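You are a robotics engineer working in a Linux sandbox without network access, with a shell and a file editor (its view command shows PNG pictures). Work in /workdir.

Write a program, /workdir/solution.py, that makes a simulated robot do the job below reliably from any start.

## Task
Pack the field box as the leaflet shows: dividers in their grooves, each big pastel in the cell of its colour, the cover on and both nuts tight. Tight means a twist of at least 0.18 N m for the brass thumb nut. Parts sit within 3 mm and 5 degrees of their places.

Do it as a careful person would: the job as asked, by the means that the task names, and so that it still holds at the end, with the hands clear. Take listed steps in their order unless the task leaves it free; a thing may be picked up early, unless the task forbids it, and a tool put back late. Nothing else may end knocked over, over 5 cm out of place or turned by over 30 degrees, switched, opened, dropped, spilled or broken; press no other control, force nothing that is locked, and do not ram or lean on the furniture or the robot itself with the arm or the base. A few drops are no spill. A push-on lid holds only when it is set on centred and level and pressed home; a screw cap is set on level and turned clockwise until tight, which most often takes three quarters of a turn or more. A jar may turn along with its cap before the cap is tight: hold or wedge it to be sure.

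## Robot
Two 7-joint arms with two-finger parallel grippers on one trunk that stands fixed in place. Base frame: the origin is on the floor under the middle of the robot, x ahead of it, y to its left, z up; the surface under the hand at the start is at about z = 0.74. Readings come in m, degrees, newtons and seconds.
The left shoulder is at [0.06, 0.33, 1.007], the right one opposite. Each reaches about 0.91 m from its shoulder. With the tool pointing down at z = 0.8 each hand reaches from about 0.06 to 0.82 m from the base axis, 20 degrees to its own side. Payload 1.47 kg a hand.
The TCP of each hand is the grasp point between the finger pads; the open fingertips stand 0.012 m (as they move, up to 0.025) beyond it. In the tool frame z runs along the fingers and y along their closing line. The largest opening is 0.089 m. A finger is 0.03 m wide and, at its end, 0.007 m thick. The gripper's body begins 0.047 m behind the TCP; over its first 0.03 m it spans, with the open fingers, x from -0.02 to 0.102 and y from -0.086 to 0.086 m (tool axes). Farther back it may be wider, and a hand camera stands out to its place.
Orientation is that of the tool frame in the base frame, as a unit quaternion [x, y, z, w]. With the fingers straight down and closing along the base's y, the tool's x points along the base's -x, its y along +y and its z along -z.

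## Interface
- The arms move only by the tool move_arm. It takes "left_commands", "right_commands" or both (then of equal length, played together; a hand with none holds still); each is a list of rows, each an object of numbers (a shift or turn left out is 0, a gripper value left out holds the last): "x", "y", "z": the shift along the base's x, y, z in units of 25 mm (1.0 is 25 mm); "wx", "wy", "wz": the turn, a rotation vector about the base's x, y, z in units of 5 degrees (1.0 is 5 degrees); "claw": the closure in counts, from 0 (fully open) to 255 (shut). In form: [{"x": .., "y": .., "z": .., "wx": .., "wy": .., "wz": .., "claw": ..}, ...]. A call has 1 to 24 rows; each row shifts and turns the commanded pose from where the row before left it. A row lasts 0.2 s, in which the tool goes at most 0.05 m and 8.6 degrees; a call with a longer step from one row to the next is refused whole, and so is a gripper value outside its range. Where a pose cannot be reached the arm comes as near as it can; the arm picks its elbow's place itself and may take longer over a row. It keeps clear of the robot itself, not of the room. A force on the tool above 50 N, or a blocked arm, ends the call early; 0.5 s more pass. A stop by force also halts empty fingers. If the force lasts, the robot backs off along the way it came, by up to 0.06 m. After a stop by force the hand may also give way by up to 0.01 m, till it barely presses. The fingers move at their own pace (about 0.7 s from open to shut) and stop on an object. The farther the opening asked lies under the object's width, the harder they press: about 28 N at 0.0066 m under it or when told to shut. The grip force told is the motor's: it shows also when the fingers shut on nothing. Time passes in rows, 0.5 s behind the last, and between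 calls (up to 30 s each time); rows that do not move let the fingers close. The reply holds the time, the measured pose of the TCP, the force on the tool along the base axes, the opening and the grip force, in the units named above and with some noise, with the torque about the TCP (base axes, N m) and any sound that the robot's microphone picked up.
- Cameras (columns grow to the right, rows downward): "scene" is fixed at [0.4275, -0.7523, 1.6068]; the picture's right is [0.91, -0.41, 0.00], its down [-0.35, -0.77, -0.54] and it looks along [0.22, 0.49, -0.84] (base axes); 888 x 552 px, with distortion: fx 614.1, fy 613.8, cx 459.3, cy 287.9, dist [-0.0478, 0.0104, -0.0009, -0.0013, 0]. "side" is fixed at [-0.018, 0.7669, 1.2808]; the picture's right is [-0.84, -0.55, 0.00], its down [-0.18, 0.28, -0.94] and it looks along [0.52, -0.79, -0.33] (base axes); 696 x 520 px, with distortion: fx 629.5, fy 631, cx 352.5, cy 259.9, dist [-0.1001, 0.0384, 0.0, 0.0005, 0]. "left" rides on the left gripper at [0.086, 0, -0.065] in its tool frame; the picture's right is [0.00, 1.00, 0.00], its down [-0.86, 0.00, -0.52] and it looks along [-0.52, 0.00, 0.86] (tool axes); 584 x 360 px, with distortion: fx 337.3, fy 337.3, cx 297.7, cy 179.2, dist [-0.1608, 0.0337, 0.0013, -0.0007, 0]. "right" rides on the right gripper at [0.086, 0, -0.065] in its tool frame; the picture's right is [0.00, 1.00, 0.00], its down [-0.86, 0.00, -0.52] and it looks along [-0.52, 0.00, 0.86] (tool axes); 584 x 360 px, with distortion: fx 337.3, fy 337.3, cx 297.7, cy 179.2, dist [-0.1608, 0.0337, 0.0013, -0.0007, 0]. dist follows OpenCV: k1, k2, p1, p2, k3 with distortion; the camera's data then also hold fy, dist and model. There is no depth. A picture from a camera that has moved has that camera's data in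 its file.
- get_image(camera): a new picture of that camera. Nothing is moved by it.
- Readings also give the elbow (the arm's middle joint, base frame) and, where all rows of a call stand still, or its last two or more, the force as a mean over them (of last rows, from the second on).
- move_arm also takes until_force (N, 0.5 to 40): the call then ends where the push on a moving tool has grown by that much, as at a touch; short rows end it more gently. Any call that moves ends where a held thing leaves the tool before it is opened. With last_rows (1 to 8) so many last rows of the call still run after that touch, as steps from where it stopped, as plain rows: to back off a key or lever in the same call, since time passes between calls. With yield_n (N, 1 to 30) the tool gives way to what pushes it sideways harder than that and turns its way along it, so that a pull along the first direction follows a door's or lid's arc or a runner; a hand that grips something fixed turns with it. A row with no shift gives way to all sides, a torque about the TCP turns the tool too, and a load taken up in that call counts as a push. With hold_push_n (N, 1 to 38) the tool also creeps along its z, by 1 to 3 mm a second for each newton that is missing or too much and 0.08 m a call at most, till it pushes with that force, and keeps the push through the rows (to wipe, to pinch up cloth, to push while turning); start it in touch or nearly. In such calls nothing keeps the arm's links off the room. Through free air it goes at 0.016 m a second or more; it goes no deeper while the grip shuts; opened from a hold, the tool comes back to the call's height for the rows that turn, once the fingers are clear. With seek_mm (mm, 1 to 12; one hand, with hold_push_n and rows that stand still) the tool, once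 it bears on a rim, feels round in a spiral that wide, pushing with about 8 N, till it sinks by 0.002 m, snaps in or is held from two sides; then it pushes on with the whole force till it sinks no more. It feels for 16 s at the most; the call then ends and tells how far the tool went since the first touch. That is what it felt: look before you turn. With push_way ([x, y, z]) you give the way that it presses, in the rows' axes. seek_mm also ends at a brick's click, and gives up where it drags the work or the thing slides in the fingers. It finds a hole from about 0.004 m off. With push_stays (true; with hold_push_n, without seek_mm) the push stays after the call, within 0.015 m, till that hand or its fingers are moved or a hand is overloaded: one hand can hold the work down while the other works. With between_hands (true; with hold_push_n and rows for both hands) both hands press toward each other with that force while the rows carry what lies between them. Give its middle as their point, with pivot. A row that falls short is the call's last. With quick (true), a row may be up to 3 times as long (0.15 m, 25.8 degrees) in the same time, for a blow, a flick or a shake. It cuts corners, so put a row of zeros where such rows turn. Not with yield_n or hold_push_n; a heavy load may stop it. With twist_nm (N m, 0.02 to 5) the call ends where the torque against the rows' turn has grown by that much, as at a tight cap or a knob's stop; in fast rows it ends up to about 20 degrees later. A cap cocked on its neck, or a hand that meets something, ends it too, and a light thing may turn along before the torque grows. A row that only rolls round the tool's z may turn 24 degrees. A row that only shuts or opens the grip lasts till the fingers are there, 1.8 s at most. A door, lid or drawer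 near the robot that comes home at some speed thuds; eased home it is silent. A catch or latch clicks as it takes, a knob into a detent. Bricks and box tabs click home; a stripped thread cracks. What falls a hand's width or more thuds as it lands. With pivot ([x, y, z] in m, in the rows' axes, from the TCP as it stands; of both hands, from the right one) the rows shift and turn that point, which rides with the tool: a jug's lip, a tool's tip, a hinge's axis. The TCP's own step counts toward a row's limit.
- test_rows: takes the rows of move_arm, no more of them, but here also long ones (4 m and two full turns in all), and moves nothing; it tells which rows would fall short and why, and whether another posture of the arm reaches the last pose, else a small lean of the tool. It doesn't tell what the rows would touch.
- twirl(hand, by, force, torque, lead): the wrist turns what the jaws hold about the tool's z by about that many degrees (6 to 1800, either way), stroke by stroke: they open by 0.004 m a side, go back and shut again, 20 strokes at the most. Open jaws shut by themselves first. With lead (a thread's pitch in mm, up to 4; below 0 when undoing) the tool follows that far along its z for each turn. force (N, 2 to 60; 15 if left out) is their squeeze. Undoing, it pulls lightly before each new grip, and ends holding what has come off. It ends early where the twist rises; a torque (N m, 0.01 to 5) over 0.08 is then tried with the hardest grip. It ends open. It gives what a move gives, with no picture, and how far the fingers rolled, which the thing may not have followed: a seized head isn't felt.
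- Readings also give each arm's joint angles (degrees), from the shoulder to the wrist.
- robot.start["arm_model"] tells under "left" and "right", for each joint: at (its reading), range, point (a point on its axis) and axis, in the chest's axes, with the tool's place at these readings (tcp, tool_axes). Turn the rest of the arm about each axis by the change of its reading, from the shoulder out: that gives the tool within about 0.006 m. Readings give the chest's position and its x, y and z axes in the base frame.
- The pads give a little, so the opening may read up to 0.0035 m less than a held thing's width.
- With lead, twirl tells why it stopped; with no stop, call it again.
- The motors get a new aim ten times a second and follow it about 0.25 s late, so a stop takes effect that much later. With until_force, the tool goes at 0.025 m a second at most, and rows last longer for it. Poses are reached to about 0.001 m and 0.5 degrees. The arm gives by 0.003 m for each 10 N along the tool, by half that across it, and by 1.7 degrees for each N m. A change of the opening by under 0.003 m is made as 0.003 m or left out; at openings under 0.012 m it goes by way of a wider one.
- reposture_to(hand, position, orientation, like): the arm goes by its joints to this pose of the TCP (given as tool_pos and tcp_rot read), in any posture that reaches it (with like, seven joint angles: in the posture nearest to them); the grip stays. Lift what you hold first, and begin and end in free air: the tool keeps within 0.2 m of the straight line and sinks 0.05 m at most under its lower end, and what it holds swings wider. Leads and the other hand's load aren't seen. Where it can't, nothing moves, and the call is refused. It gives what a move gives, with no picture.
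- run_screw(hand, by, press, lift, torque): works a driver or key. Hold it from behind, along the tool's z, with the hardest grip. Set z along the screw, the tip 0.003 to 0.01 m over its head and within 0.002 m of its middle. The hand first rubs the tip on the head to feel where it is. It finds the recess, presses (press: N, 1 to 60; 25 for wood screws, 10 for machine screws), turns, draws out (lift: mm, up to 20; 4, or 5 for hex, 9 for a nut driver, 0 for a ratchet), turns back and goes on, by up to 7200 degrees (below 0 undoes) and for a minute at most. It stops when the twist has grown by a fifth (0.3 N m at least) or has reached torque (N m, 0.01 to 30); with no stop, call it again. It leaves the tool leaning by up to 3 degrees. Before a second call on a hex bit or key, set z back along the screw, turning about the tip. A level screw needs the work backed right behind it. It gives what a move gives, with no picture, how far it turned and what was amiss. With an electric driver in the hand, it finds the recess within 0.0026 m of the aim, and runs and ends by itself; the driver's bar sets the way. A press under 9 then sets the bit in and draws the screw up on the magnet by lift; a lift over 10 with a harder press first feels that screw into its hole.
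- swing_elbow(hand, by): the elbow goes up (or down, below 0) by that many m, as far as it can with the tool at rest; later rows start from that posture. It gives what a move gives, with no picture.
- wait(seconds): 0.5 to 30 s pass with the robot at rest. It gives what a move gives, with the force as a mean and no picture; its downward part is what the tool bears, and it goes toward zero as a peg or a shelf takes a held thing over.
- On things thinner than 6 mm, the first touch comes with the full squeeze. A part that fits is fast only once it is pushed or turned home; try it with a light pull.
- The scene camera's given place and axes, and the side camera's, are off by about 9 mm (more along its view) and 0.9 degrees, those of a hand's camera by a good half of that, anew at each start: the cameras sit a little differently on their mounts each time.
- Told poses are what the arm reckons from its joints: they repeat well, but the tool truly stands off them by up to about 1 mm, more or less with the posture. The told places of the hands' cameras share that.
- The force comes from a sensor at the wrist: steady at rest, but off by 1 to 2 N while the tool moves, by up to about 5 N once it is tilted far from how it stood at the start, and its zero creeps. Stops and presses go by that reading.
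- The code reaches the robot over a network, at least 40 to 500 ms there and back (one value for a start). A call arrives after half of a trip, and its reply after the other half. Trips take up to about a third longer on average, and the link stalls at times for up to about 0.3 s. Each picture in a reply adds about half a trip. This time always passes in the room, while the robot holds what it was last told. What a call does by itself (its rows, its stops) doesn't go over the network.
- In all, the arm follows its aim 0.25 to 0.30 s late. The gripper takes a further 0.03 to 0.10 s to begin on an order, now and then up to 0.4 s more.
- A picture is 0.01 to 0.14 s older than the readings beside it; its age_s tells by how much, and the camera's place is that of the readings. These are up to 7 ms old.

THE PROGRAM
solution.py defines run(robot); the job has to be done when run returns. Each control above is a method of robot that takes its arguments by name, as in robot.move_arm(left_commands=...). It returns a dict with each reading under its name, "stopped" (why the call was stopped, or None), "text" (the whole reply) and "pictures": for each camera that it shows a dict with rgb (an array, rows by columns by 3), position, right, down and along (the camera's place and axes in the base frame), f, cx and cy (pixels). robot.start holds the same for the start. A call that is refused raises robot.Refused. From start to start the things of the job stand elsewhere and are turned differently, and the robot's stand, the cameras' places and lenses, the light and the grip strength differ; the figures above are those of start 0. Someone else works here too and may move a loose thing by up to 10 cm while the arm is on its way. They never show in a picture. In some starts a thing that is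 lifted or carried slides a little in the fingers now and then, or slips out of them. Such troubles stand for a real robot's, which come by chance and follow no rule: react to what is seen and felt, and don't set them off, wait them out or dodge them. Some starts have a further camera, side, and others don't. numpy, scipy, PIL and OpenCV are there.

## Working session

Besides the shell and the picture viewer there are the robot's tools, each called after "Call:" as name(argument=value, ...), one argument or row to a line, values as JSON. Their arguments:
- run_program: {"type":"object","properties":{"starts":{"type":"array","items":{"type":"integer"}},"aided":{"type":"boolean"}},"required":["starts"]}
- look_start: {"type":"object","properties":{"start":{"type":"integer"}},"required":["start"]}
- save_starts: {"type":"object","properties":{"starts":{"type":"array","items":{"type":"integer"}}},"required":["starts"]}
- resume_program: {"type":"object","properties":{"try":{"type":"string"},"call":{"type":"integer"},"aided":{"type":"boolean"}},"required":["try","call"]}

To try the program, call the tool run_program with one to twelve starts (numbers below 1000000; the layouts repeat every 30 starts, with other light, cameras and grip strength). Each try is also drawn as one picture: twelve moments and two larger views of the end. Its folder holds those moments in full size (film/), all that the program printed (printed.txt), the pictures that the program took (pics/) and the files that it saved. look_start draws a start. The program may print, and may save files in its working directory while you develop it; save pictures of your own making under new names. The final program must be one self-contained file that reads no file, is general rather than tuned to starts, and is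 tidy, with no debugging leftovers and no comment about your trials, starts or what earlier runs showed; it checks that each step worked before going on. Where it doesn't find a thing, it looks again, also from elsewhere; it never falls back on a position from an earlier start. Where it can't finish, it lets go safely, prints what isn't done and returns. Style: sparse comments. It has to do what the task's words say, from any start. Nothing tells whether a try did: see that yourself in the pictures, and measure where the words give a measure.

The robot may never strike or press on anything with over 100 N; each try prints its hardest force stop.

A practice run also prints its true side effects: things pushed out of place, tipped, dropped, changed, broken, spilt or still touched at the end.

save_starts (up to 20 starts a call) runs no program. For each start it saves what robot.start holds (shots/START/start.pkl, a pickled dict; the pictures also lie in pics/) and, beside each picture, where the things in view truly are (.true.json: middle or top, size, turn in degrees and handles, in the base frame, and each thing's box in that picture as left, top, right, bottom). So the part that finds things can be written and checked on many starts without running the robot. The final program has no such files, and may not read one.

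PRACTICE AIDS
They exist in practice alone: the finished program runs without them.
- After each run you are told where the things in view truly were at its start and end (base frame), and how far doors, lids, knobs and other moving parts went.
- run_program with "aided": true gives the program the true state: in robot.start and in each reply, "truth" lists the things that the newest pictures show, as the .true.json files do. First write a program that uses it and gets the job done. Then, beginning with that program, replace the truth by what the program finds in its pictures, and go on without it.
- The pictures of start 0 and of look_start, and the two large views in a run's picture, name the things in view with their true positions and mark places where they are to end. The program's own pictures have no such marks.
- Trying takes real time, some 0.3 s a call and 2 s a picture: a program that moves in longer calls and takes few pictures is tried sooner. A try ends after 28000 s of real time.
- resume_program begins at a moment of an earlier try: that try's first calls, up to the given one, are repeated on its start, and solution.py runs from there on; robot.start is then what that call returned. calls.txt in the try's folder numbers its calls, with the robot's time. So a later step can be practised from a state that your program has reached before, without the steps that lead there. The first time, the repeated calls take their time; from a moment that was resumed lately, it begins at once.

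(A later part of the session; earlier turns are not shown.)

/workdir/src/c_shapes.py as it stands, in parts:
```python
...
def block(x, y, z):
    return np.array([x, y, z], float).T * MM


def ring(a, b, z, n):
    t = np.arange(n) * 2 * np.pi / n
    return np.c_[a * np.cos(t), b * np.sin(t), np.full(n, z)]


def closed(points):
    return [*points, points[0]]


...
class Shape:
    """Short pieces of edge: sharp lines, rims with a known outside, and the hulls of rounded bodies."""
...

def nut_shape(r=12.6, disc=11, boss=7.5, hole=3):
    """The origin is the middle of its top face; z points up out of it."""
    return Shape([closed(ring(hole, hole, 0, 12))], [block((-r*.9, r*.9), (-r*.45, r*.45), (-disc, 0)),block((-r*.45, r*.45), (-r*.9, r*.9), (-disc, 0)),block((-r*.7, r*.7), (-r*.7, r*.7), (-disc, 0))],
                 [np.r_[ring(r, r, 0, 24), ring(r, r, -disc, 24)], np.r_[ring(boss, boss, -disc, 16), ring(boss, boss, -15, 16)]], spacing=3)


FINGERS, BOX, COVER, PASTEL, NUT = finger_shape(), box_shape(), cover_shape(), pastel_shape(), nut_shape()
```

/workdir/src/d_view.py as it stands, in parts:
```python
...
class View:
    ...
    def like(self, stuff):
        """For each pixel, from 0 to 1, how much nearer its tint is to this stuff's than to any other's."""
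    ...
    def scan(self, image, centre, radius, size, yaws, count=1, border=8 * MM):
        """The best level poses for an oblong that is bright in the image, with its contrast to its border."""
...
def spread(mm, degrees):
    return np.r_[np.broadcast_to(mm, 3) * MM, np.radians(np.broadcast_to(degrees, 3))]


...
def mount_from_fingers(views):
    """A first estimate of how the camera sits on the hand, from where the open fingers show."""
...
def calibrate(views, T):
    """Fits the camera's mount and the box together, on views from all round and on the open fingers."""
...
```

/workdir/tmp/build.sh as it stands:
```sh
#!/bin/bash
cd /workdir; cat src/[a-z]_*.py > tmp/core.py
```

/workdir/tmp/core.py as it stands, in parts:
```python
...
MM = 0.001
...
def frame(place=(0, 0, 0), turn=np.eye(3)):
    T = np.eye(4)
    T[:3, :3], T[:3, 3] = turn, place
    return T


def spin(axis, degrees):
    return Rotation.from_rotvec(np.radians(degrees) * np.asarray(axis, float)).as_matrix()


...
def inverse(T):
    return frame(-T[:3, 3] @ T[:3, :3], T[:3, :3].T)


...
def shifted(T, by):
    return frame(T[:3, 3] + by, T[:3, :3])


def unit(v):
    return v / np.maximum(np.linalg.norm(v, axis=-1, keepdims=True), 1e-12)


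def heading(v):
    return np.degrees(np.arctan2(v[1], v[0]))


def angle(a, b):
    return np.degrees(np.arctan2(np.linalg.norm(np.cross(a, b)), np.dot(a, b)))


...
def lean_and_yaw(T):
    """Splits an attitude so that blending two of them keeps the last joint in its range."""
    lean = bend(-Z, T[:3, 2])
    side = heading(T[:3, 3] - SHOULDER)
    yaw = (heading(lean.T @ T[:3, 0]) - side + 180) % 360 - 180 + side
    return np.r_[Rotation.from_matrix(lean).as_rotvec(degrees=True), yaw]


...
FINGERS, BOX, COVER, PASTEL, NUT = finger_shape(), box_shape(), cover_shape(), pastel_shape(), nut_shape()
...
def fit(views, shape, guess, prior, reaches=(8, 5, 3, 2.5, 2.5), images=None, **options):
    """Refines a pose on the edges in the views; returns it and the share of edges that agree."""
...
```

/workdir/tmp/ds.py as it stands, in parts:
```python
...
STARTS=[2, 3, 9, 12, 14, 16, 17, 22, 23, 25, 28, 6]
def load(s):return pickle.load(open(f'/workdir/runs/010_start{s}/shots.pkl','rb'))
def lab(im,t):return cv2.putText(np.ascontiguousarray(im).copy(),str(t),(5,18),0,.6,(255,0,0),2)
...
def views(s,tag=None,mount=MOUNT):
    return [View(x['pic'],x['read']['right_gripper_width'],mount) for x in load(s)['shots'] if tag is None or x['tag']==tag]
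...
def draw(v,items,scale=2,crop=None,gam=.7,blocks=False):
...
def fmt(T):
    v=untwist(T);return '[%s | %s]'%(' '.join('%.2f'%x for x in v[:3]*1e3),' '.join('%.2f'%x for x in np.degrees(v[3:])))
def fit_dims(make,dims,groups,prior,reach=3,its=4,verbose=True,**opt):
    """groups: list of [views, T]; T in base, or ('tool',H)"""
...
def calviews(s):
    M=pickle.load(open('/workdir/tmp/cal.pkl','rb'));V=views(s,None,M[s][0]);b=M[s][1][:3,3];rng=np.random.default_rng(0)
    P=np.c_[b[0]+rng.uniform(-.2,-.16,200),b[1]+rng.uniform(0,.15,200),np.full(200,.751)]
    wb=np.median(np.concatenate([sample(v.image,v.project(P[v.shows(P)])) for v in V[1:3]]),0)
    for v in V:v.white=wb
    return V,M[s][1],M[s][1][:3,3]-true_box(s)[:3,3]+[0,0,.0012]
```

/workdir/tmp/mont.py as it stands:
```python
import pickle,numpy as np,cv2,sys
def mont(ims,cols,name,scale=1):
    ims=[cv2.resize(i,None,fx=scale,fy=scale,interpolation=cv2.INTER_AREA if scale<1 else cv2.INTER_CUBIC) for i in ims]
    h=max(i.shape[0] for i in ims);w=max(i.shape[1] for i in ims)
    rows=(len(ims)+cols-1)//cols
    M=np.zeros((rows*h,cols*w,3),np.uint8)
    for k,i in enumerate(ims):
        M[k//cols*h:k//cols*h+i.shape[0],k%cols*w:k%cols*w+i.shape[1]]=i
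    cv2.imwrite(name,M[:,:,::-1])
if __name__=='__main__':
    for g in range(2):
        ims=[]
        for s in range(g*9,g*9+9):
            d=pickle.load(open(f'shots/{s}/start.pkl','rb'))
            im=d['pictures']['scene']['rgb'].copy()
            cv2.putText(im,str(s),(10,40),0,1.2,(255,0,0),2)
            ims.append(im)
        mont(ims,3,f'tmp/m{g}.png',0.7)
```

View /workdir/tmp/a.png

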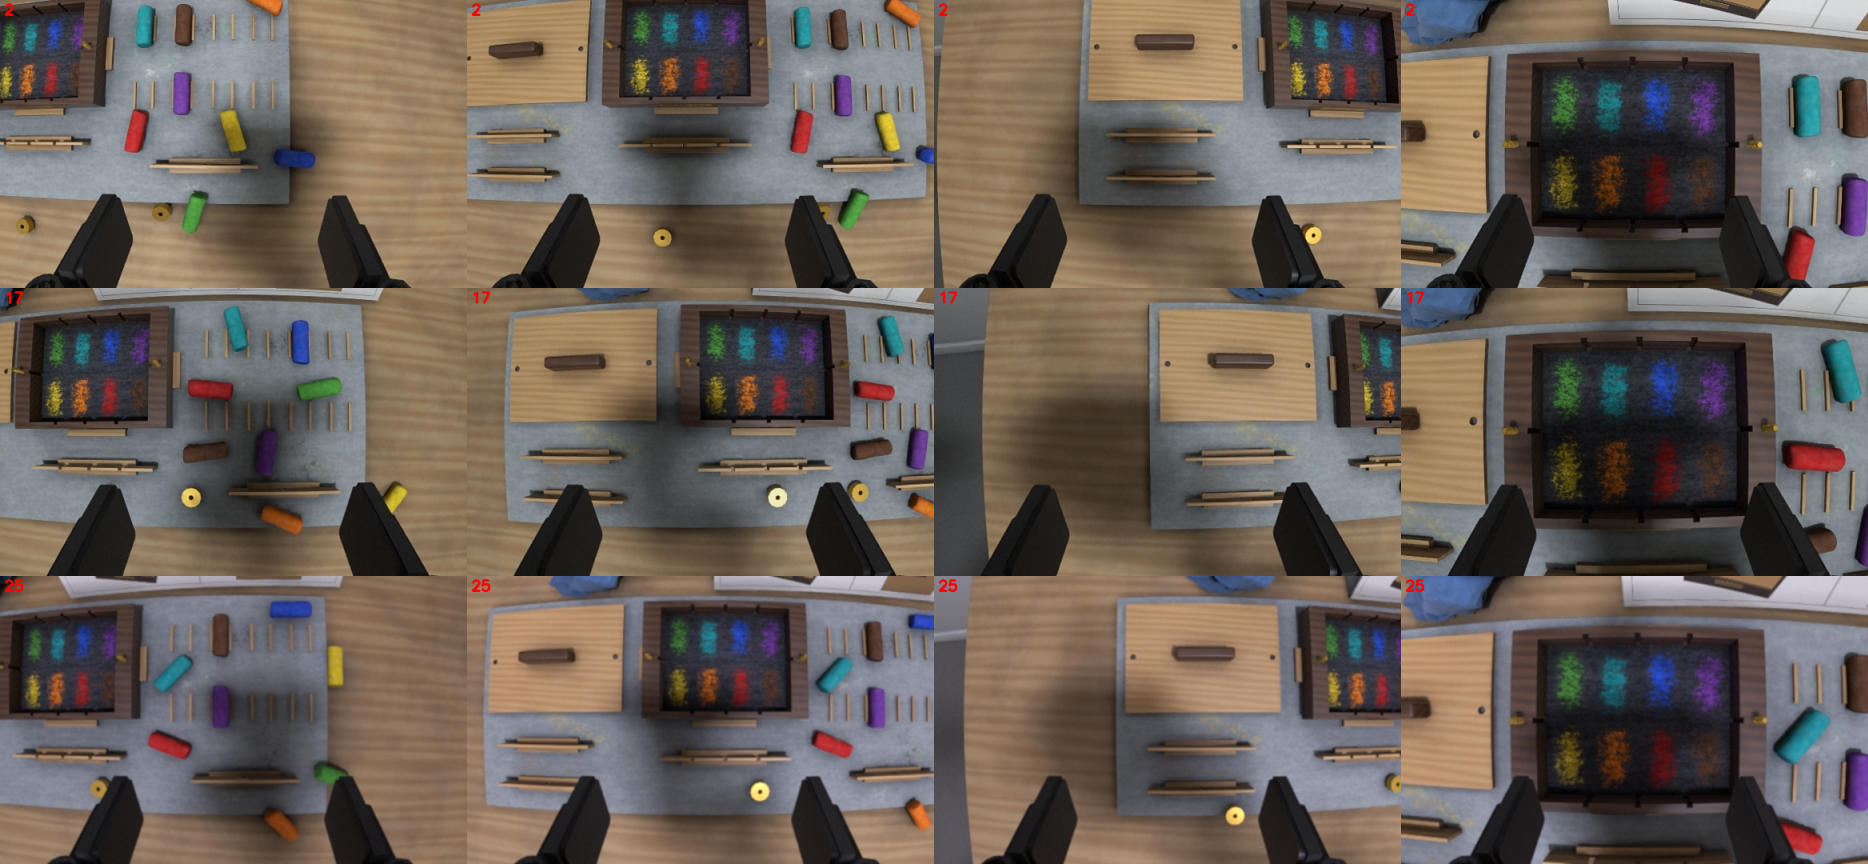

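```bash
cd /workdir; cat > tmp/t7.py <<'E'
import sys;sys.path.insert(0,'/workdir/tmp')
from ds import *
d=pickle.load(open('shots/0/start.pkl','rb'))
for j in d['arm_model']['right']['joints'] if 'joints' in d['arm_model']['right'] else d['arm_model']['right']:print(j)
print({k:v for k,v in d['arm_model']['right'].items() if k!='joints'})
for s in (2,17,12):
  for x in load(s)['shots']:
    r=x['read'];T=frame(r['right_tool_pos'],Rotation.from_quat(r['right_tcp_rot']).as_matrix())
    print(s,'%22s'%x['tag'],np.round(T[:3,3],2),np.round(lean_and_yaw(T)),np.round(r['right_joint angles']),np.round(r['right_elbow'],2))
E
python3 tmp/t7.py
```

```text
at
range
point
axis
slides
tcp
tool_axes
{'at': [-69.03, -27.11, 43.74, 116.98, 18.54, 83.65, 149.18], 'range': [[-175.0, 175.0], [-116.0, 118.0], [-175.0, 175.0], [-3.0, 181.0], [-175.0, 175.0], [-95.0, 178.0], [-175.0, 175.0]], 'point': [[0.06, -0.33, 0.0], [0.06, -0.33, 0.0], [0.0122, -0.2053, 0.2608], [0.0582, -0.2239, 0.2781], [0.3704, -0.3808, 0.3133], [0.3704, -0.3808, 0.3133], [0.4357, -0.4195, 0.2163]], 'axis': [[0.0, 0.0, 1.0], [0.9338, 0.3579, 0.0], [-0.1631, 0.4255, 0.8901], [0.4544, 0.8332, -0.3151], [0.8544, -0.5077, -0.1104], [0.5109, 0.8596, 0.001], [0.0006, 0.0008, -1.0]], 'slides': [False, False, False, False, False, False, False], 'tcp': [0.4358, -0.4194, 0.0665], 'tool_axes': [[-1.0, -0.0016, -0.0006], [-0.0016, 1.0, 0.0008], [0.0006, 0.0008, -1.0]]}
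2                 survey [ 0.56 -0.5   1.02] [  0. -31.   0.   0.] [  9. -10. -30. 129.  12.  31. -30.] [ 0.06 -0.36  1.3 ]
2                 survey [ 0.56 -0.22  1.02] [ -0. -31.   0.  -0.] [  8. -12.   6. 133. -13.  30.  24.] [ 0.05 -0.33  1.3 ]
2                 survey [0.56 0.05 1.02] [  0. -31.   0.   0.] [ 22.  14.  23. 100. -36.  48.  64.] [ 0.16 -0.27  1.28]
2                    box [ 0.69 -0.2   0.9 ] [  0. -31.   0.   0.] [ -1.  23.  13. 112. -33.  18.  38.] [ 0.22 -0.32  1.26]
2                    box [ 0.66 -0.2   0.88] [  0. -50.   0.   0.] [ 63.  35. -58. 131. -28. -24.  55.] [ 0.19 -0.18  1.23]
2                    box [ 0.73 -0.21  0.89] [15. -3.  0. 80.] [-21.  51.  44.  69. -20.  65. -63.] [ 0.31 -0.38  1.16]
2                    box [ 0.73 -0.2   0.89] [  7.   4.   0. 140.] [ -12.   59.   47.   51.  -31.   83. -118.] [ 0.33 -0.35  1.12]
2                    box [ 0.74 -0.2   0.89] [-0. -5.  0. -0.] [ -2.  47.  22.  64. -19.  67.  20.] [ 0.31 -0.32  1.17]
2                    box [ 0.72 -0.19  0.89] [-14.  -4.   0. -91.] [ 16.  48.   2.  60. -17.  73. 113.] [ 0.3  -0.26  1.16]
2                    box [ 0.72 -0.19  0.89] [ -10.    2.    0. -130.] [ 16.  54.  -3.  48.  -7.  83. 146.] [ 0.32 -0.26  1.14]
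2      short divider pre [0.61 0.06 0.85] [ -0.  -0.   0. -90.] [ 29.  49.  11.  65.  -9.  67. 130.] [ 0.28 -0.2   1.16]
2      short divider pre [0.56 0.06 0.85] [ -0.  -0.   0. -90.] [ 28.  39.  14.  83. -10.  59. 134.] [ 0.25 -0.21  1.2 ]
2        field box cover [0.7  0.05 0.89] [ -0. -31.   0.   0.] [ 24.  45.  14.  75. -43.  41.  60.] [ 0.28 -0.22  1.18]
2        brass thumb nut [ 0.42 -0.16  0.81] [  0. -31.   0.  -0.] [ 18.  -0.   1. 152. -96.  10. 114.] [ 0.11 -0.31  1.3 ]
2    brass thumb nut pre [ 0.46 -0.17  0.83] [ 4. -2.  0. 60.] [ 20.   4.   0. 138.   6.  34. -44.] [ 0.13 -0.3   1.29]
2           long divider [ 0.57 -0.2   0.84] [ -0. -20.   0.  -0.] [ 26.  12. -12. 132. -10.  16.  24.] [ 0.17 -0.29  1.28]
2       long divider pre [ 0.6  -0.2   0.85] [  0.   0.   0. -90.] [ 31.  25. -20. 106.  11.  51.  96.] [ 0.21 -0.26  1.25]
2         big red pastel [ 0.57 -0.36  0.82] [ -0. -31.   0.   0.] [-16.  14.  13. 144.   8.  -8. -12.] [ 0.18 -0.35  1.28]
2     big red pastel pre [ 0.61 -0.37  0.84] [ 5. -2.  0. 60.] [-25.  24.  22. 109.  -6.  47. -62.] [ 0.22 -0.38  1.25]
2        brass thumb nut [ 0.46 -0.4   0.81] [ -0. -31.   0.  -0.] [ -34.    4.   33.  145.  129.   -2. -131.] [ 0.13 -0.34  1.3 ]
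2    brass thumb nut pre [ 0.5  -0.4   0.83] [ 5. -2.  0. 60.] [-44.   8.  34. 134.   1.  38. -72.] [ 0.14 -0.37  1.29]
2       big brown pastel [ 0.73 -0.43  0.82] [ -0. -31.   0.  -0.] [-20.  35.  12. 107.  -4.   8.  -9.] [ 0.26 -0.39  1.22]
2   big brown pastel pre [ 0.77 -0.43  0.84] [ 4. -3.  0. 60.] [-20.  60.  22.  49. -15.  71. -64.] [ 0.33 -0.4   1.11]
2       big green pastel [ 0.46 -0.44  0.82] [  0. -31.   0.   0.] [-101.   17.   92.  157.   55.  -13.  -70.] [ 0.09 -0.42  1.29]
2   big green pastel pre [ 0.5  -0.45  0.84] [ 4. -2.  0. 60.] [-136.  -17.  118.  130.   28.   45.  -98.] [ 0.17 -0.29  1.28]
2          short divider [ 0.54 -0.46  0.84] [  0. -20.   0.  -0.] [-130.  -20.  116.  134.   55.   26.  -58.] [ 0.17 -0.27  1.28]
2      short divider pre [ 0.57 -0.46  0.85] [ -0.   0.   0. -90.] [-133.  -48.  106.  110.   52.   65.   42.] [ 0.25 -0.2   1.19]
2      big yellow pastel [ 0.58 -0.5   0.82] [ -0. -31.   0.  -0.] [-147.  -26.  129.  128.   86.   24.  -87.] [ 0.22 -0.28  1.25]
2  big yellow pastel pre [ 0.61 -0.5   0.84] [ 4. -2.  0. 60.] [-158.  -40.  129.   98.   41.   61. -104.] [ 0.27 -0.29  1.21]
2      big orange pastel [ 0.77 -0.54  0.82] [ -0. -31.   0.  -0.] [-167.  -56.  136.   82.   74.   39.  -61.] [ 0.33 -0.31  1.14]
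2  big orange pastel pre [ 0.79 -0.54  0.84] [  1. -14.   0.  61.] [-175.  -73.  118.   46.   68.   72.  -98.] [ 0.35 -0.35  1.07]
2        big blue pastel [ 0.54 -0.59  0.82] [ -0. -31.   0.  -0.] [-144.  -44.  108.  127.   95.   50.  -97.] [ 0.26 -0.24  1.21]
2    big blue pastel pre [ 0.58 -0.59  0.84] [ 4. -2.  0. 60.] [-157.  -53.  111.   96.   58.   72. -121.] [ 0.31 -0.28  1.17]
17                 survey [ 0.56 -0.5   1.02] [  0. -31.   0.   0.] [ -9.  -9. -12. 128.  17.  32. -34.] [ 0.06 -0.34  1.3 ]
17                 survey [ 0.56 -0.22  1.02] [  0. -31.   0.  -0.] [ -6. -13.  19. 133.  -6.  29.  18.] [ 0.04 -0.31  1.3 ]
17                 survey [0.56 0.05 1.02] [  0. -31.   0.   0.] [ 10.  16.  38. 100. -42.  51.  67.] [ 0.18 -0.28  1.28]
17                    box [ 0.64 -0.3   0.9 ] [  0. -31.   0.   0.] [-26.  14.  27. 127. -31.  11.  28.] [ 0.17 -0.36  1.28]
17                    box [ 0.61 -0.3   0.88] [  0. -50.   0.   0.] [ 38.  18. -38. 146. -12. -31.  19.] [ 0.18 -0.28  1.27]
17                    box [ 0.68 -0.31  0.89] [15. -3.  0. 80.] [-47.  49.  62.  87. -30.  64. -64.] [ 0.26 -0.47  1.18]
17                    box [ 0.68 -0.3   0.89] [  7.   7.   0. 140.] [ -34.   58.   64.   68.  -41.   86. -118.] [ 0.3  -0.44  1.14]
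17                    box [ 0.69 -0.3   0.89] [ 0. -5.  0. -0.] [-29.  38.  43.  87. -29.  60.  20.] [ 0.26 -0.4   1.21]
17                    box [ 0.68 -0.29  0.89] [-15.   0.   0. -90.] [ -6.  37.  21.  80. -29.  71. 112.] [ 0.28 -0.33  1.21]
17                    box [ 0.69 -0.29  0.89] [ -12.   10.    0. -130.] [  0.  48.  13.  58. -20.  87. 143.] [ 0.31 -0.32  1.17]
17      short divider pre [ 0.56 -0.04  0.85] [ -0.  -0.   0. -90.] [  4.  32.  32.  98. -20.  55. 133.] [ 0.25 -0.29  1.23]
17      short divider pre [ 0.51 -0.04  0.85] [  0.   0.   0. -90.] [  2.  23.  34. 112. -16.  50. 134.] [ 0.21 -0.3   1.26]
17        field box cover [ 0.65 -0.04  0.89] [  0. -31.   0.   0.] [ -1.  30.  33. 103. -58.  34.  69.] [ 0.25 -0.3   1.24]
17           long divider [ 0.52 -0.3   0.84] [  0. -20.   0.  -0.] [-43.   3.  45. 146. -11.  12.  13.] [ 0.12 -0.34  1.3 ]
17       long divider pre [ 0.55 -0.3   0.85] [  0.   0.   0. -90.] [-30.  16.  35. 122. -12.  46. 102.] [ 0.18 -0.37  1.28]
17        brass thumb nut [ 0.47 -0.32  0.82] [  0. -31.   0.   0.] [-38.  -1.  41. 165.   4. -15.  -1.] [ 0.11 -0.32  1.3 ]
17    brass thumb nut pre [ 0.5  -0.32  0.84] [ 4. -3.  0. 60.] [ 26.   6. -27. 135.  11.  38. -68.] [ 0.14 -0.32  1.29]
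17        brass thumb nut [ 0.47 -0.44  0.82] [ -0. -31.   0.   0.] [  25.    2.  -32.  148.  100.    4. -106.] [ 0.12 -0.33  1.3 ]
17    brass thumb nut pre [ 0.51 -0.44  0.84] [ 4. -2.  0. 60.] [ 23.  11. -39. 130.  18.  42. -89.] [ 0.16 -0.32  1.29]
17       big brown pastel [ 0.53 -0.46  0.82] [ -0. -31.   0.   0.] [ 14.  11. -23. 138.  88.   8. -93.] [ 0.16 -0.32  1.28]
17   big brown pastel pre [ 0.57 -0.46  0.84] [ 4. -2.  0. 60.] [ 16.  22. -35. 115.  23.  48. -92.] [ 0.21 -0.32  1.26]
17         big red pastel [ 0.61 -0.46  0.82] [ -0. -31.   0.  -0.] [ 12.  23. -22. 124.  75.  12. -77.] [ 0.22 -0.32  1.26]
17     big red pastel pre [ 0.65 -0.47  0.84] [ 4. -2.  0. 61.] [  8.  36. -28.  93.  26.  56. -91.] [ 0.27 -0.32  1.22]
17        big teal pastel [ 0.7  -0.5   0.82] [ -0. -31.   0.  -0.] [  8.  36. -24. 105.  62.  20. -64.] [ 0.27 -0.32  1.22]
17    big teal pastel pre [ 0.73 -0.5   0.84] [ 4. -2.  0. 60.] [ -3.  56. -25.  56.  27.  71. -87.] [ 0.33 -0.37  1.13]
17      big purple pastel [ 0.53 -0.54  0.82] [  0. -31.   0.   0.] [  1.  14. -23. 134.  80.  16. -95.] [ 0.18 -0.35  1.28]
17  big purple pastel pre [ 0.57 -0.54  0.84] [ 4. -2.  0. 60.] [   4.   26.  -31.  108.   24.   51. -100.] [ 0.23 -0.35  1.25]
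17      big orange pastel [ 0.44 -0.56  0.82] [ -0. -31.   0.  -0.] [  -1.    3.  -30.  146.   79.   16. -104.] [ 0.12 -0.36  1.3 ]
17  big orange pastel pre [ 0.48 -0.56  0.84] [ 4. -3.  0. 60.] [   3.   14.  -35.  124.   18.   46. -104.] [ 0.17 -0.35  1.28]
17          short divider [ 0.49 -0.56  0.84] [  0. -20.   0.  -0.] [  7.   9. -36. 136.  39.  23. -62.] [ 0.15 -0.35  1.29]
17      short divider pre [ 0.52 -0.56  0.85] [ -0.   0.   0. -90.] [ 23.  27. -54. 115.  28.  52.  44.] [ 0.22 -0.31  1.25]
17       big green pastel [ 0.61 -0.61  0.82] [ -0. -31.   0.  -0.] [-13.  29. -15. 112.  63.  21. -80.] [ 0.24 -0.38  1.24]
17   big green pastel pre [ 0.65 -0.61  0.84] [ 5. -2.  0. 60.] [-15.  46. -19.  74.  21.  64. -98.] [ 0.29 -0.41  1.18]
17      big yellow pastel [ 0.45 -0.72  0.81] [ -0. -31.   0.   0.] [ -31.   22.  -18.  122.   67.   31. -105.] [ 0.18 -0.42  1.26]
17  big yellow pastel pre [ 0.49 -0.72  0.83] [ 4. -2.  0. 60.] [ -24.   34.  -24.   96.   22.   56. -118.] [ 0.24 -0.43  1.22]
12                 survey [ 0.56 -0.5   1.02] [  0. -31.   0.   0.] [ -4.  -9. -17. 129.  16.  32. -33.] [ 0.06 -0.35  1.3 ]
12                 survey [ 0.56 -0.22  1.02] [ -0. -31.   0.  -0.] [ -2. -13.  16. 133.  -8.  29.  21.] [ 0.05 -0.32  1.3 ]
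12                 survey [0.56 0.05 1.02] [ -0. -31.   0.   0.] [ 13.  16.  34.  99. -40.  51.  66.] [ 0.17 -0.27  1.28]
12                    box [ 0.64 -0.2   0.9 ] [  0. -31.   0.   0.] [ -8.  15.  20. 122. -41.  16.  46.] [ 0.19 -0.33  1.28]
12                    box [ 0.61 -0.2   0.88] [  0. -50.   0.  -0.] [   7.   13.    5.  126. -129.   12.  136.] [ 0.18 -0.31  1.28]
12                    box [ 0.68 -0.21  0.89] [15. -3.  0. 80.] [-31.  43.  51.  88. -21.  58. -60.] [ 0.27 -0.41  1.2 ]
12                    box [ 0.68 -0.2   0.89] [  6.   7.   0. 140.] [ -20.   54.   53.   65.  -32.   83. -114.] [ 0.32 -0.38  1.15]
12                    box [ 0.69 -0.2   0.89] [ 0. -5.  0. -0.] [ -9.  37.  29.  84. -21.  60.  24.] [ 0.27 -0.34  1.22]
12                    box [ 0.68 -0.19  0.89] [-15.   0.   0. -90.] [ 13.  42.   8.  70. -20.  75. 115.] [ 0.29 -0.27  1.19]
12                    box [ 0.68 -0.19  0.89] [ -11.    6.    0. -130.] [ 14.  45.   2.  62. -10.  81. 149.] [ 0.3  -0.27  1.18]
12      short divider pre [0.56 0.06 0.85] [ -0.   0.   0. -90.] [ 26.  41.  16.  80. -12.  61. 135.] [ 0.26 -0.22  1.2 ]
12      short divider pre [0.5  0.06 0.85] [  0.  -0.   0. -90.] [ 25.  32.  20.  96. -12.  54. 139.] [ 0.23 -0.23  1.23]
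12        field box cover [0.65 0.06 0.89] [ -0. -31.   0.  -0.] [ 23.  37.  18.  89. -48.  39.  69.] [ 0.25 -0.23  1.21]
12        brass thumb nut [ 0.46 -0.08  0.82] [  0. -31.   0.  -0.] [ 20.   7.  12. 142. -77.  18. 104.] [ 0.14 -0.29  1.29]
12    brass thumb nut pre [ 0.49 -0.08  0.84] [ 4. -2.  0. 60.] [ -2.  15.  32. 124.  -8.  39. -26.] [ 0.18 -0.31  1.28]
12           long divider [ 0.52 -0.2   0.84] [ -0. -20.   0.  -0.] [  0.   5.  15. 142. -24.  16.  37.] [ 0.14 -0.32  1.3 ]
12       long divider pre [ 0.55 -0.2   0.85] [ -0.   0.   0. -90.] [  7.  16.   8. 118.  -3.  46. 108.] [ 0.19 -0.31  1.28]
12        brass thumb nut [ 0.4  -0.3   0.78] [  1. -65.   0. -12.] [ 81.  89. -43. 171.  22. -90.  94.] [ 0.14 -0.05  0.98]
12    brass thumb nut pre [ 0.45 -0.32  0.83] [ 4. -3.  0. 60.] [  56.   62.  -87.  121. -109.  -76.   57.] [ 0.25 -0.15  1.14]
12       big brown pastel [ 0.68 -0.43  0.82] [  0. -31.   0.   0.] [ 27.  70. -76.  90. -81. -63. 112.] [ 0.33 -0.25  1.1 ]
12   big brown pastel pre [ 0.7  -0.43  0.83] [  2. -17.   0.  29.] [  0.  80. -77.  29. -97. -79. 122.] [ 0.35 -0.38  1.05]
12      big purple pastel [ 0.53 -0.44  0.82] [  0. -31.   0.   0.] [ 41.  57. -81. 132. -76. -64.  80.] [ 0.28 -0.21  1.16]
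12  big purple pastel pre [ 0.57 -0.44  0.84] [ 4. -3.  0. 60.] [  18.   67.  -73.   76. -112.  -82.   67.] [ 0.34 -0.29  1.11]
12          short divider [ 0.49 -0.46  0.84] [  0. -20.   0.  -0.] [ 38.  54. -85. 125. -96. -65.  91.] [ 0.28 -0.22  1.17]
12      short divider pre [ 0.51 -0.46  0.85] [ -0.  -5.   0. -67.] [ 30.  82. -96. 102. -94. -93. 175.] [ 0.34 -0.23  1.05]
12       big green pastel [ 0.41 -0.52  0.82] [ -0. -31.   0.   0.] [ 24.  55. -84. 146. -78. -74.  54.] [ 0.3  -0.28  1.17]
12   big green pastel pre [ 0.45 -0.53  0.84] [ 5. -2.  0. 60.] [  18.   61.  -80.  105. -113.  -78.   39.] [ 0.32 -0.3   1.14]
12        big blue pastel [ 0.6  -0.59  0.81] [ -0. -31.   0.  -0.] [  4.  65. -68.  93. -82. -66.  88.] [ 0.34 -0.36  1.11]
12    big blue pastel pre [ 0.62 -0.6   0.82] [  2. -14.   0.  36.] [ -19.   80.  -71.   28. -100.  -82.   98.] [ 0.32 -0.47  1.04]
12      big orange pastel [ 0.52 -0.62  0.81] [  0. -31.   0.   0.] [ -5.  47. -56. 110. -91. -56.  70.] [ 0.29 -0.39  1.18]
12  big orange pastel pre [ 0.55 -0.62  0.83] [ 4. -3.  0. 60.] [ -26.   81.  -69.   20. -108.  -93.   76.] [ 0.3  -0.5   1.04]
```

```bash
cd /workdir; cat > tmp/t8.py <<'E'
import sys;sys.path.insert(0,'/workdir/tmp')
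from ds import *
d=pickle.load(open('shots/0/start.pkl','rb'));p=d['pictures']['scene']
def ray(uv):
    K=np.array([[p['f'],0,p['cx']],[0,p['fy'],p['cy']],[0,0,1]]);x,y=cv2.undistortPoints(np.array([[uv]],float),K,np.array(p['dist']))[0,0]
    return np.array(p['right'])*x+np.array(p['down'])*y+p['along']
o=np.array(p['position'])
def onz(uv,z):r=ray(uv);return o+r*(z-o[2])/r[2]
a,b=onz((531,216),.74),onz((693,412),.74);print(a,b);u=unit(a-b)
for q,uv in((a,(635,75)),(b,(830,287))):r=ray(uv);print(o+r*((q-o)@u)/(r@u))
ims=[]
for s in (0,4,7,17,18,21,27,12):
    d=pickle.load(open(f'shots/{s}/start.pkl','rb'));ims.append(lab(d['pictures']['side']['rgb'],s))
mont(ims,4,'tmp/a.png',.65)
E
python3 tmp/t8.py
```

```text
[ 0.83916317 -0.16136629  0.74      ] [ 0.88389234 -0.59409988  0.74      ]
[ 1.00666849 -0.14405224  0.98366694]
[ 0.98830111 -0.58330775  1.0039074 ]
```

View /workdir/tmp/a.png

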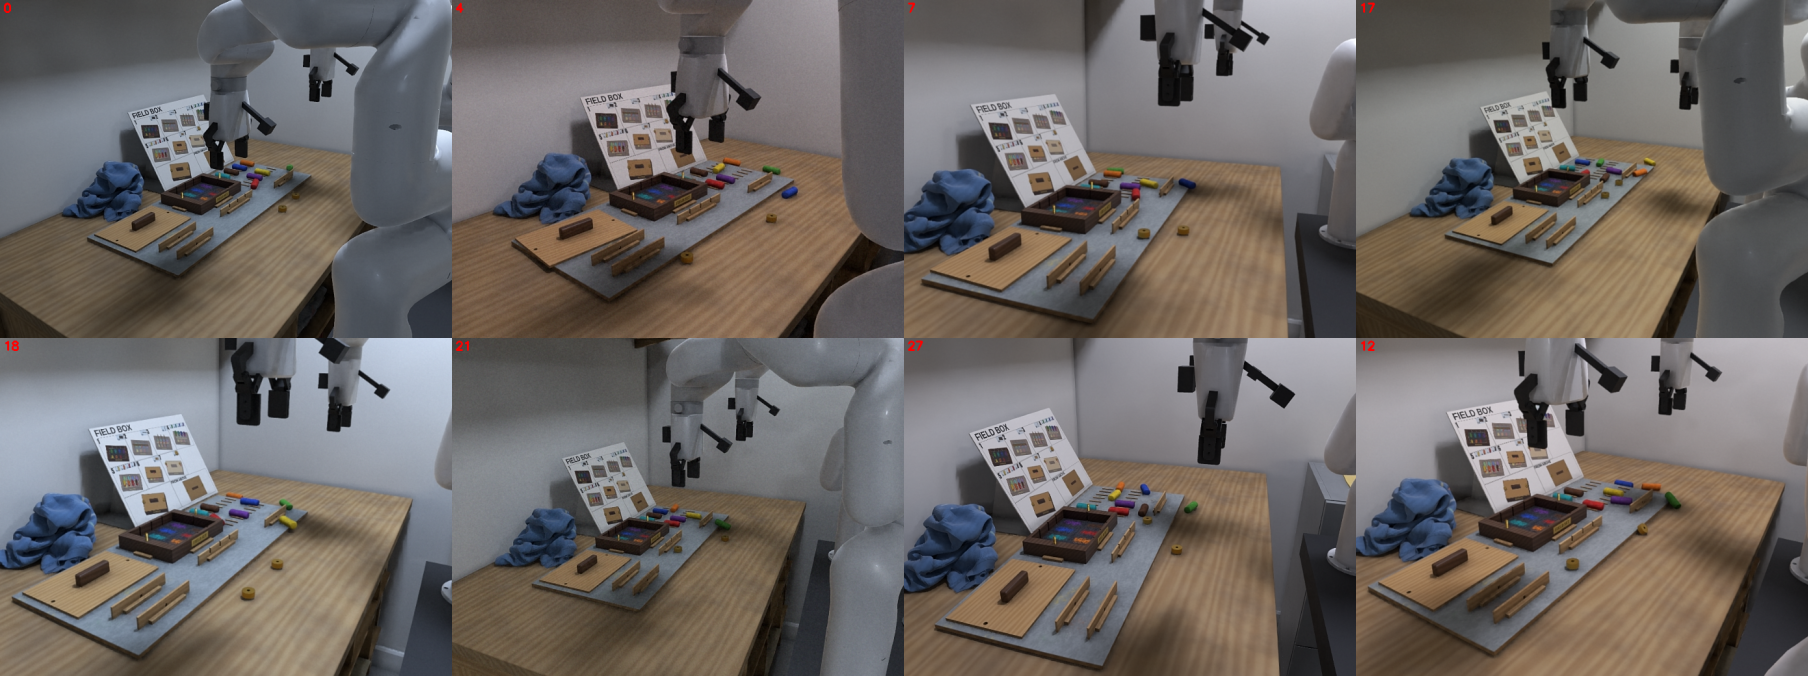

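```bash
cd /workdir; bash tmp/build.sh; cat > tmp/t9.py <<'E'
import sys;sys.path.insert(0,'/workdir/tmp')
from ds import *
import time
M=pickle.load(open('tmp/cal.pkl','rb'))
def darkness(v):
    level=v.image.mean(2);return np.clip(2.2-2.4*level/np.median(level),0,1).astype(np.float32)
for s in STARTS:
    t0=time.time();V=views(s);mount=mount_from_fingers(V[:3])
    for v in V:v.mount=mount
    found=[v.scan(darkness(v),np.array([.65,-.2,.78]),.45,(.16,.22),np.arange(-42,43,3),border=12*MM)[0] for v in V[:3]]
    sc,T=max(found,key=lambda f:f[0]);T=shifted(T,.004*Z)
    T1,q=fit(V[:3],BOX,T,spread((15,15,5),(.01,.01,5)),(12,9,6,4,3))
    m,T2,q2=calibrate(V[:4]+V[5:10],T1)
    print(s,np.round([f[0] for f in found],2),fmt(inverse(M[s][1])@T),fmt(inverse(M[s][1])@T1),'%.2f'%q,fmt(inverse(M[s][1])@T2),'%.2f'%q2,fmt(inverse(M[s][0])@m),'%.1f'%(time.time()-t0))
E
python3 tmp/t9.py
cat > tmp/t10.py <<'E'
import sys;sys.path.insert(0,'/workdir/tmp')
from ds import *
ims=[]
for s in STARTS:
    V,B,off=calviews(s);D=load(s)
    for k,x in enumerate(D['shots']):
        if not x['tag'].endswith('nut'):continue
        t=min([t for t in V and D['shots'][k+1]['truth'] if 'nut' in t['name']],key=lambda t:np.linalg.norm((np.array(t['centre'])-V[k+1].tool[:3,3])[:2]));c=np.array(t['centre'])+off
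        if t['tilt']>5 or s in(2,6,17):
            ims+=[lab(draw(v,[],scale=3,crop=(c,45)),'%d %d'%(s,t['tilt'])) for v in V[k:k+2]]
mont(ims[:28],7,'tmp/a.png',1)
E
python3 tmp/t10.py
```

```text
2 [0.74 0.7  0.69] [-4.10 -34.24 0.53 | 0.00 -0.01 -2.97] [-1.83 -37.83 -0.89 | 0.00 -0.01 -1.83] 0.41 [0.01 -39.80 -0.05 | 0.00 -0.01 0.03] 0.68 [-0.02 -0.12 0.15 | -0.04 -0.02 -0.06] 2.5
3 [0.74 0.64 0.73] [-4.74 -31.23 -0.21 | -0.00 -0.00 -6.00] [0.89 -28.26 -1.12 | -0.00 -0.00 -0.86] 0.55 [0.01 -23.86 0.18 | 0.00 -0.00 -0.00] 0.73 [-0.04 0.03 -0.08 | -0.02 0.00 -0.01] 2.2
9 [0.76 0.72 0.77] [0.52 17.12 -0.12 | 0.01 0.00 0.01] [0.56 25.94 -0.18 | 0.01 0.00 0.22] 0.66 [0.02 23.80 -0.09 | 0.00 0.00 -0.01] 0.72 [0.08 -0.01 0.06 | 0.01 -0.03 0.00] 1.9
12 [0.63 0.71 0.72] [-3.06 13.81 -0.16 | 0.00 0.00 -0.01] [-1.50 22.49 -1.38 | 0.00 0.00 0.12] 0.52 [-0.01 23.81 0.10 | -0.00 -0.00 -0.00] 0.73 [0.03 0.04 -0.02 | -0.00 -0.01 0.01] 1.8
14 [0.69 0.72 0.69] [-2.33 0.09 -0.26 | -0.00 -0.00 0.02] [-0.24 0.72 -1.77 | -0.00 -0.00 0.60] 0.68 [-0.02 0.01 -0.07 | 0.00 0.00 0.01] 0.93 [-0.02 -0.01 0.03 | 0.00 0.01 -0.01] 2.0
16 [0.68 0.68 0.76] [-5.35 19.15 0.37 | -0.00 -0.00 0.02] [-5.77 23.09 -0.93 | -0.00 -0.00 0.08] 0.54 [-8.93 23.90 0.16 | -0.00 -0.00 -0.01] 0.64 [-0.07 0.04 -0.04 | -0.01 0.03 -0.02] 1.9
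17 [0.61 0.58 0.51] [-2.79 16.80 0.19 | -0.00 0.00 0.09] [0.70 13.08 -2.10 | -0.00 0.00 0.05] 0.42 [0.04 11.49 0.35 | -0.00 0.00 0.05] 0.62 [-0.34 0.08 -0.07 | 0.04 0.16 0.02] 2.0
22 [0.69 0.7  0.76] [0.97 16.87 0.81 | 0.00 -0.01 0.03] [0.81 25.28 3.21 | 0.00 -0.01 0.23] 0.51 [0.01 23.73 0.11 | -0.00 -0.00 -0.03] 0.75 [0.12 -0.02 -0.01 | -0.01 -0.05 0.01] 1.9
23 [0.75 0.66 0.5 ] [-0.65 -10.74 0.41 | 0.00 0.00 0.12] [0.22 -12.33 -0.54 | 0.00 0.00 -0.30] 0.42 [0.00 -12.55 0.03 | 0.00 0.00 -0.00] 0.61 [-0.03 0.00 0.03 | 0.01 0.01 -0.00] 2.2
25 [0.7  0.66 0.6 ] [-2.73 -11.52 0.50 | 0.01 -0.00 -0.02] [1.13 -14.83 1.88 | 0.00 -0.00 0.14] 0.46 [0.00 -14.08 -0.04 | 0.00 -0.00 0.00] 0.59 [-0.33 -0.02 0.05 | 0.01 0.15 0.01] 2.1
28 [0.71 0.68 0.75] [0.24 13.41 0.19 | 0.00 0.00 -0.07] [0.65 21.99 0.57 | 0.00 0.00 -0.00] 0.55 [0.03 23.83 0.04 | 0.00 0.00 -0.06] 0.69 [0.10 -0.03 0.00 | -0.01 -0.04 0.02] 1.9
6 [0.61 0.68 0.74] [0.95 16.35 0.21 | 0.00 -0.01 0.04] [-1.02 24.65 -0.32 | 0.00 -0.01 0.55] 0.49 [-0.03 23.90 -0.06 | -0.00 -0.00 0.03] 0.69 [-0.03 -0.03 0.08 | -0.01 0.01 -0.03] 2.0
```

View /workdir/tmp/a.png

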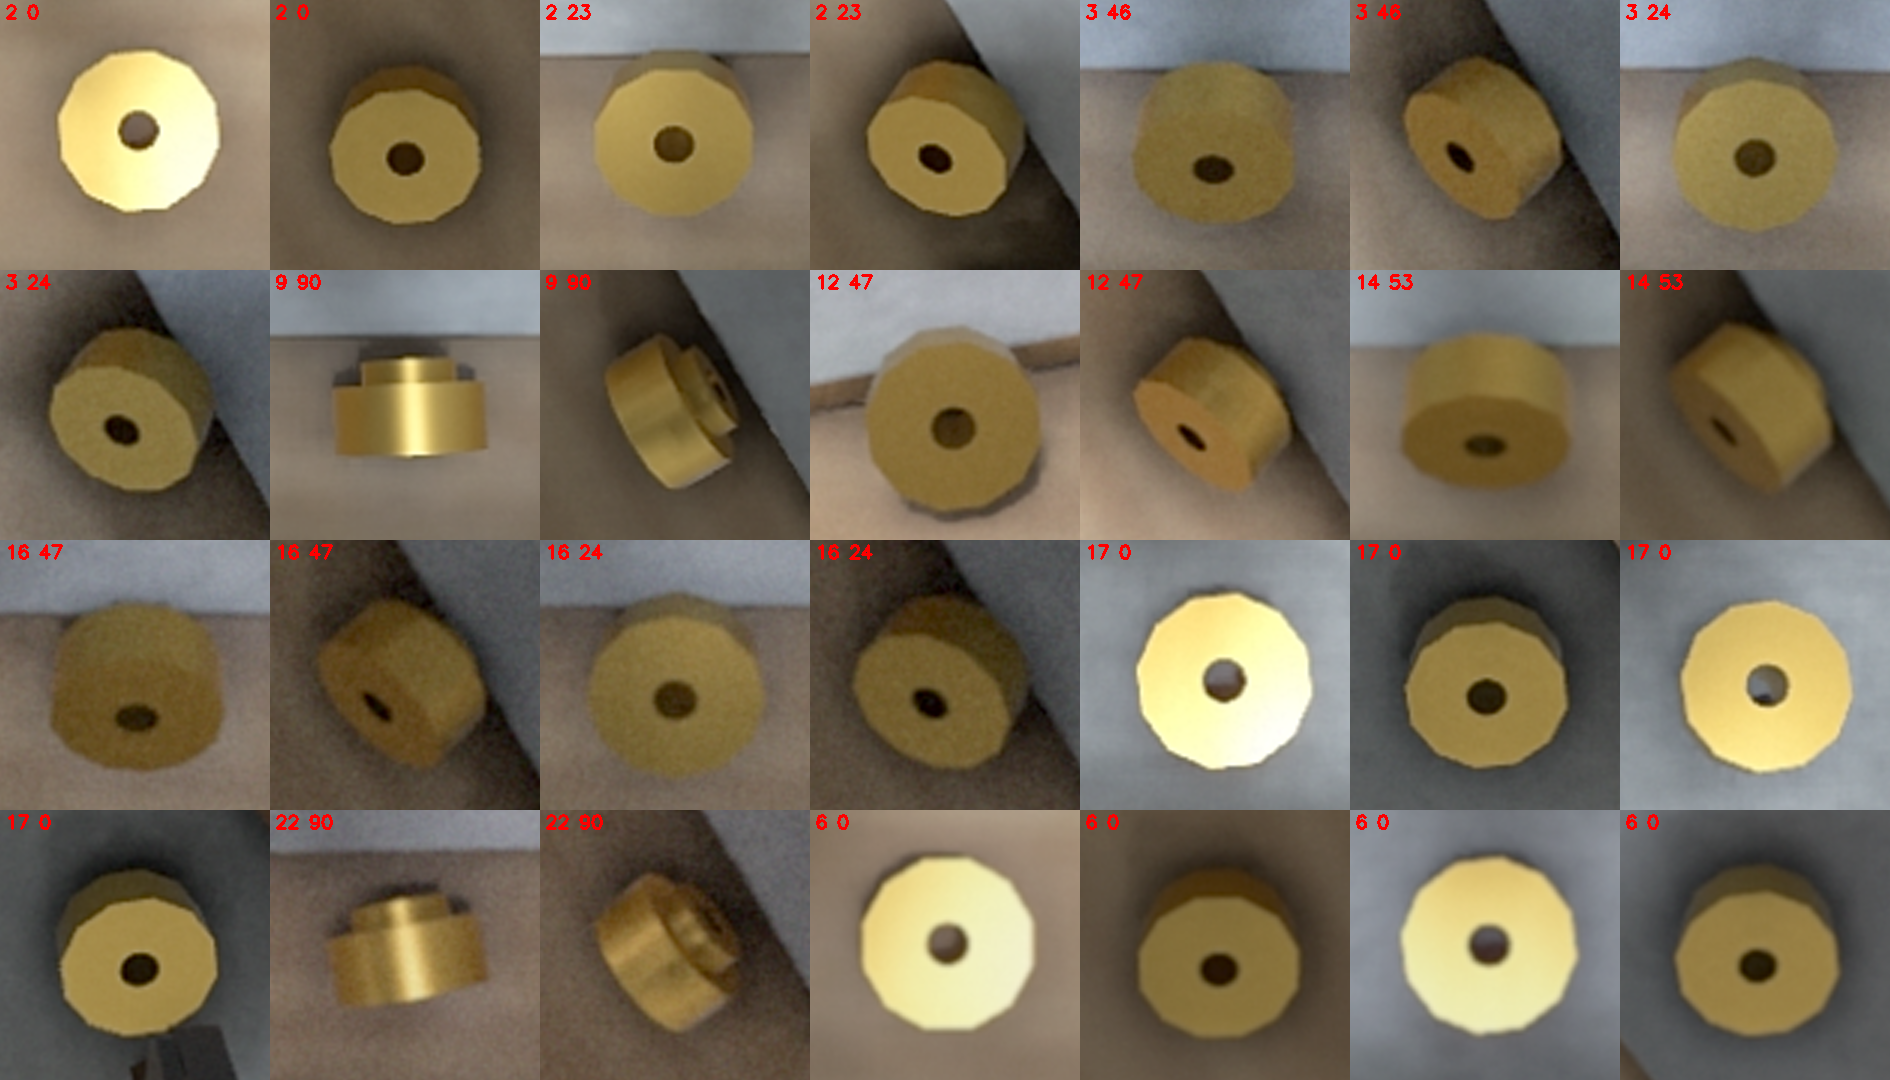

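```bash
cd /workdir; python3 - <<'E'
import re
s=open('src/c_shapes.py').read()
i=s.index('def nut_shape');j=s.index('FINGERS, BOX')
s=s[:i]+'''def nut_shape(r=12.6, top=7.5, under=-3.5, boss=7.5, foot=-7.5, hole=3):
    """The origin is its middle; z points from the boss to the top face."""
    lines = [closed(ring(hole, hole, z, 12)) for z in (top, foot)]
    lines += [closed(ring(r, r, z, 24)) for z in (top, under)] + [closed(ring(boss, boss, foot, 16))]
    blocks = [block((-x * a, x * a), (-y * a, y * a), z) for a, z in ((r, (under, top)), (boss, (foot, under)))
              for x, y in ((0.92, 0.38), (0.7, 0.7), (0.38, 0.92))]
    rounds = [np.r_[ring(r, r, top, 24), ring(r, r, under, 24)], np.r_[ring(boss, boss, under, 16), ring(boss, boss, foot, 16)]]
    return Shape(lines, blocks, rounds, spacing=3)


'''+s[j:]
open('src/c_shapes.py','w').write(s)
E
bash tmp/build.sh; cat > tmp/t10.py <<'E'
import sys;sys.path.insert(0,'/workdir/tmp')
from ds import *
import time
ims=[];G=[]
def nut_fit(vs,c):
    I=[v.like('brass') for v in vs]
    turns=[np.eye(3),spin(X,180)]+[spin(Z,a)@spin(Y,t) for t in (35,85,135) for a in range(0,360,45)]
    R=[]
    for t in turns:
        T,q=fit(vs,NUT,frame(c,t),spread(6,(25,25,.01)),(12,8,5),I)
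        T,q=fit(vs,NUT,T,spread(3,(15,15,.01)),(4,3,2.5))
        R.append((q,T))
    return sorted(R,key=lambda r:-r[0])
for s in STARTS:
    V,B,off=calviews(s);D=load(s)
    for k,x in enumerate(D['shots']):
        if not x['tag'].endswith('nut'):continue
        t=min([t for t in V and D['shots'][k+1]['truth'] if 'nut' in t['name']],key=lambda t:np.linalg.norm((np.array(t['centre'])-V[k+1].tool[:3,3])[:2]));c=np.array(t['centre'])+off
        vs=V[k:k+2];t0=time.time()
        f=vs[0].scan(vs[0].like('brass'),np.r_[c[:2],.756],.04,(.02,.02),[0,45],border=6*MM)[0]
        R=nut_fit(vs,f[1][:3,3]);q,T=R[0];q2=max(r[0] for r in R if angle(r[1][:3,2],T[:3,2])>20)
        print(s,'%.2f'%f[0],np.round((T[:3,3]-c)*1e3,1),t['tilt'],'%.1f %.0f'%(angle(T[:3,2],Z),heading(T[:3,2])),'%.2f %.2f'%(q,q2),sum(angle(r[1][:3,2],T[:3,2])<6 for r in R),'%.1f'%(time.time()-t0))
        if abs(angle(T[:3,2],Z)-t['tilt'])<6:G.append([vs,T])
        if t['tilt']>5 or s in(2,6,17):
            ims+=[lab(draw(v,[(NUT,T)],scale=3,crop=(c,45)),'%d %d'%(s,t['tilt'])) for v in V[k:k+2]]
mont(ims[:28],7,'tmp/a.png',1)
fit_dims(nut_shape,dict(r=12.6,top=7.5,boss=7.5,foot=-7.5,hole=3),G,spread(2,(3,3,.01)),reach=3)
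E
python3 tmp/t10.py
```

```text
2 0.88 [0.4 0.1 1.9] 0 7.4 -58 0.73 0.51 3 0.7
2 0.94 [1.4 0.6 1.3] 23 21.7 -175 0.86 0.57 5 0.6
3 0.91 [ 0.2  0.1 -1.9] 46 43.6 175 0.81 0.63 2 0.7
3 0.94 [-0.1  0.5 -0.4] 24 23.5 -177 0.84 0.54 2 0.6
9 0.82 [0.1 0.5 1. ] 0 0.4 -6 0.84 0.55 3 0.7
9 0.72 [ 0.3 -0.7 -1.2] 90 91.3 -177 0.87 0.56 1 0.6
12 0.68 [-0.6 -0.1  0.5] 0 5.6 22 0.81 0.54 2 0.7
12 0.90 [-0.3 -0.5 -1.1] 47 46.5 -176 0.83 0.51 3 0.6
14 0.70 [ 0.4  0.1 -0.8] 53 52.8 179 0.85 0.59 2 0.7
14 0.87 [0.6 0.  1.6] 0 3.3 129 0.81 0.50 2 0.6
16 0.78 [-0.1 -0.3 -0.8] 47 45.1 179 0.74 0.59 3 0.7
16 0.93 [-0.1 -0.1 -0.5] 24 22.1 177 0.84 0.59 1 0.7
17 0.85 [-0.4 -0.9 -1.1] 0 3.2 113 0.65 0.60 1 0.7
17 0.87 [-1.  -0.9 -1.8] 0 8.7 155 0.66 0.48 2 0.7
22 0.43 [ 0.4 -0.2  0.3] 0 4.8 131 0.73 0.55 1 0.6
22 0.72 [-0.6 -0.1  0.4] 90 84.8 -170 0.70 0.61 1 0.7
23 0.85 [-0.  -0.4 -0. ] 0 7.6 105 0.73 0.55 1 0.6
23 0.87 [0.2 0.5 1.6] 0 3.5 162 0.78 0.51 2 0.7
25 0.84 [0.4 0.4 1.6] 0 4.3 -175 0.78 0.57 2 0.6
25 0.91 [0.4 0.5 1.6] 0 3.4 151 0.73 0.54 2 0.6
28 0.87 [0.  0.  0.8] 0 4.5 -175 0.75 0.55 1 0.6
28 0.88 [ 0.2 -0.1  0.8] 0 5.0 180 0.72 0.48 2 0.6
6 0.67 [0.4 0.6 1.7] 0 6.4 -65 0.80 0.52 4 0.5
6 0.50 [0.1 0.6 0.7] 0 7.1 -51 0.69 0.51 1 0.5
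{'r': np.float64(12.6), 'top': np.float64(7.5), 'boss': np.float64(7.88), 'foot': np.float64(-7.64), 'hole': np.float64(3.17)} 0.3318422735513633
```

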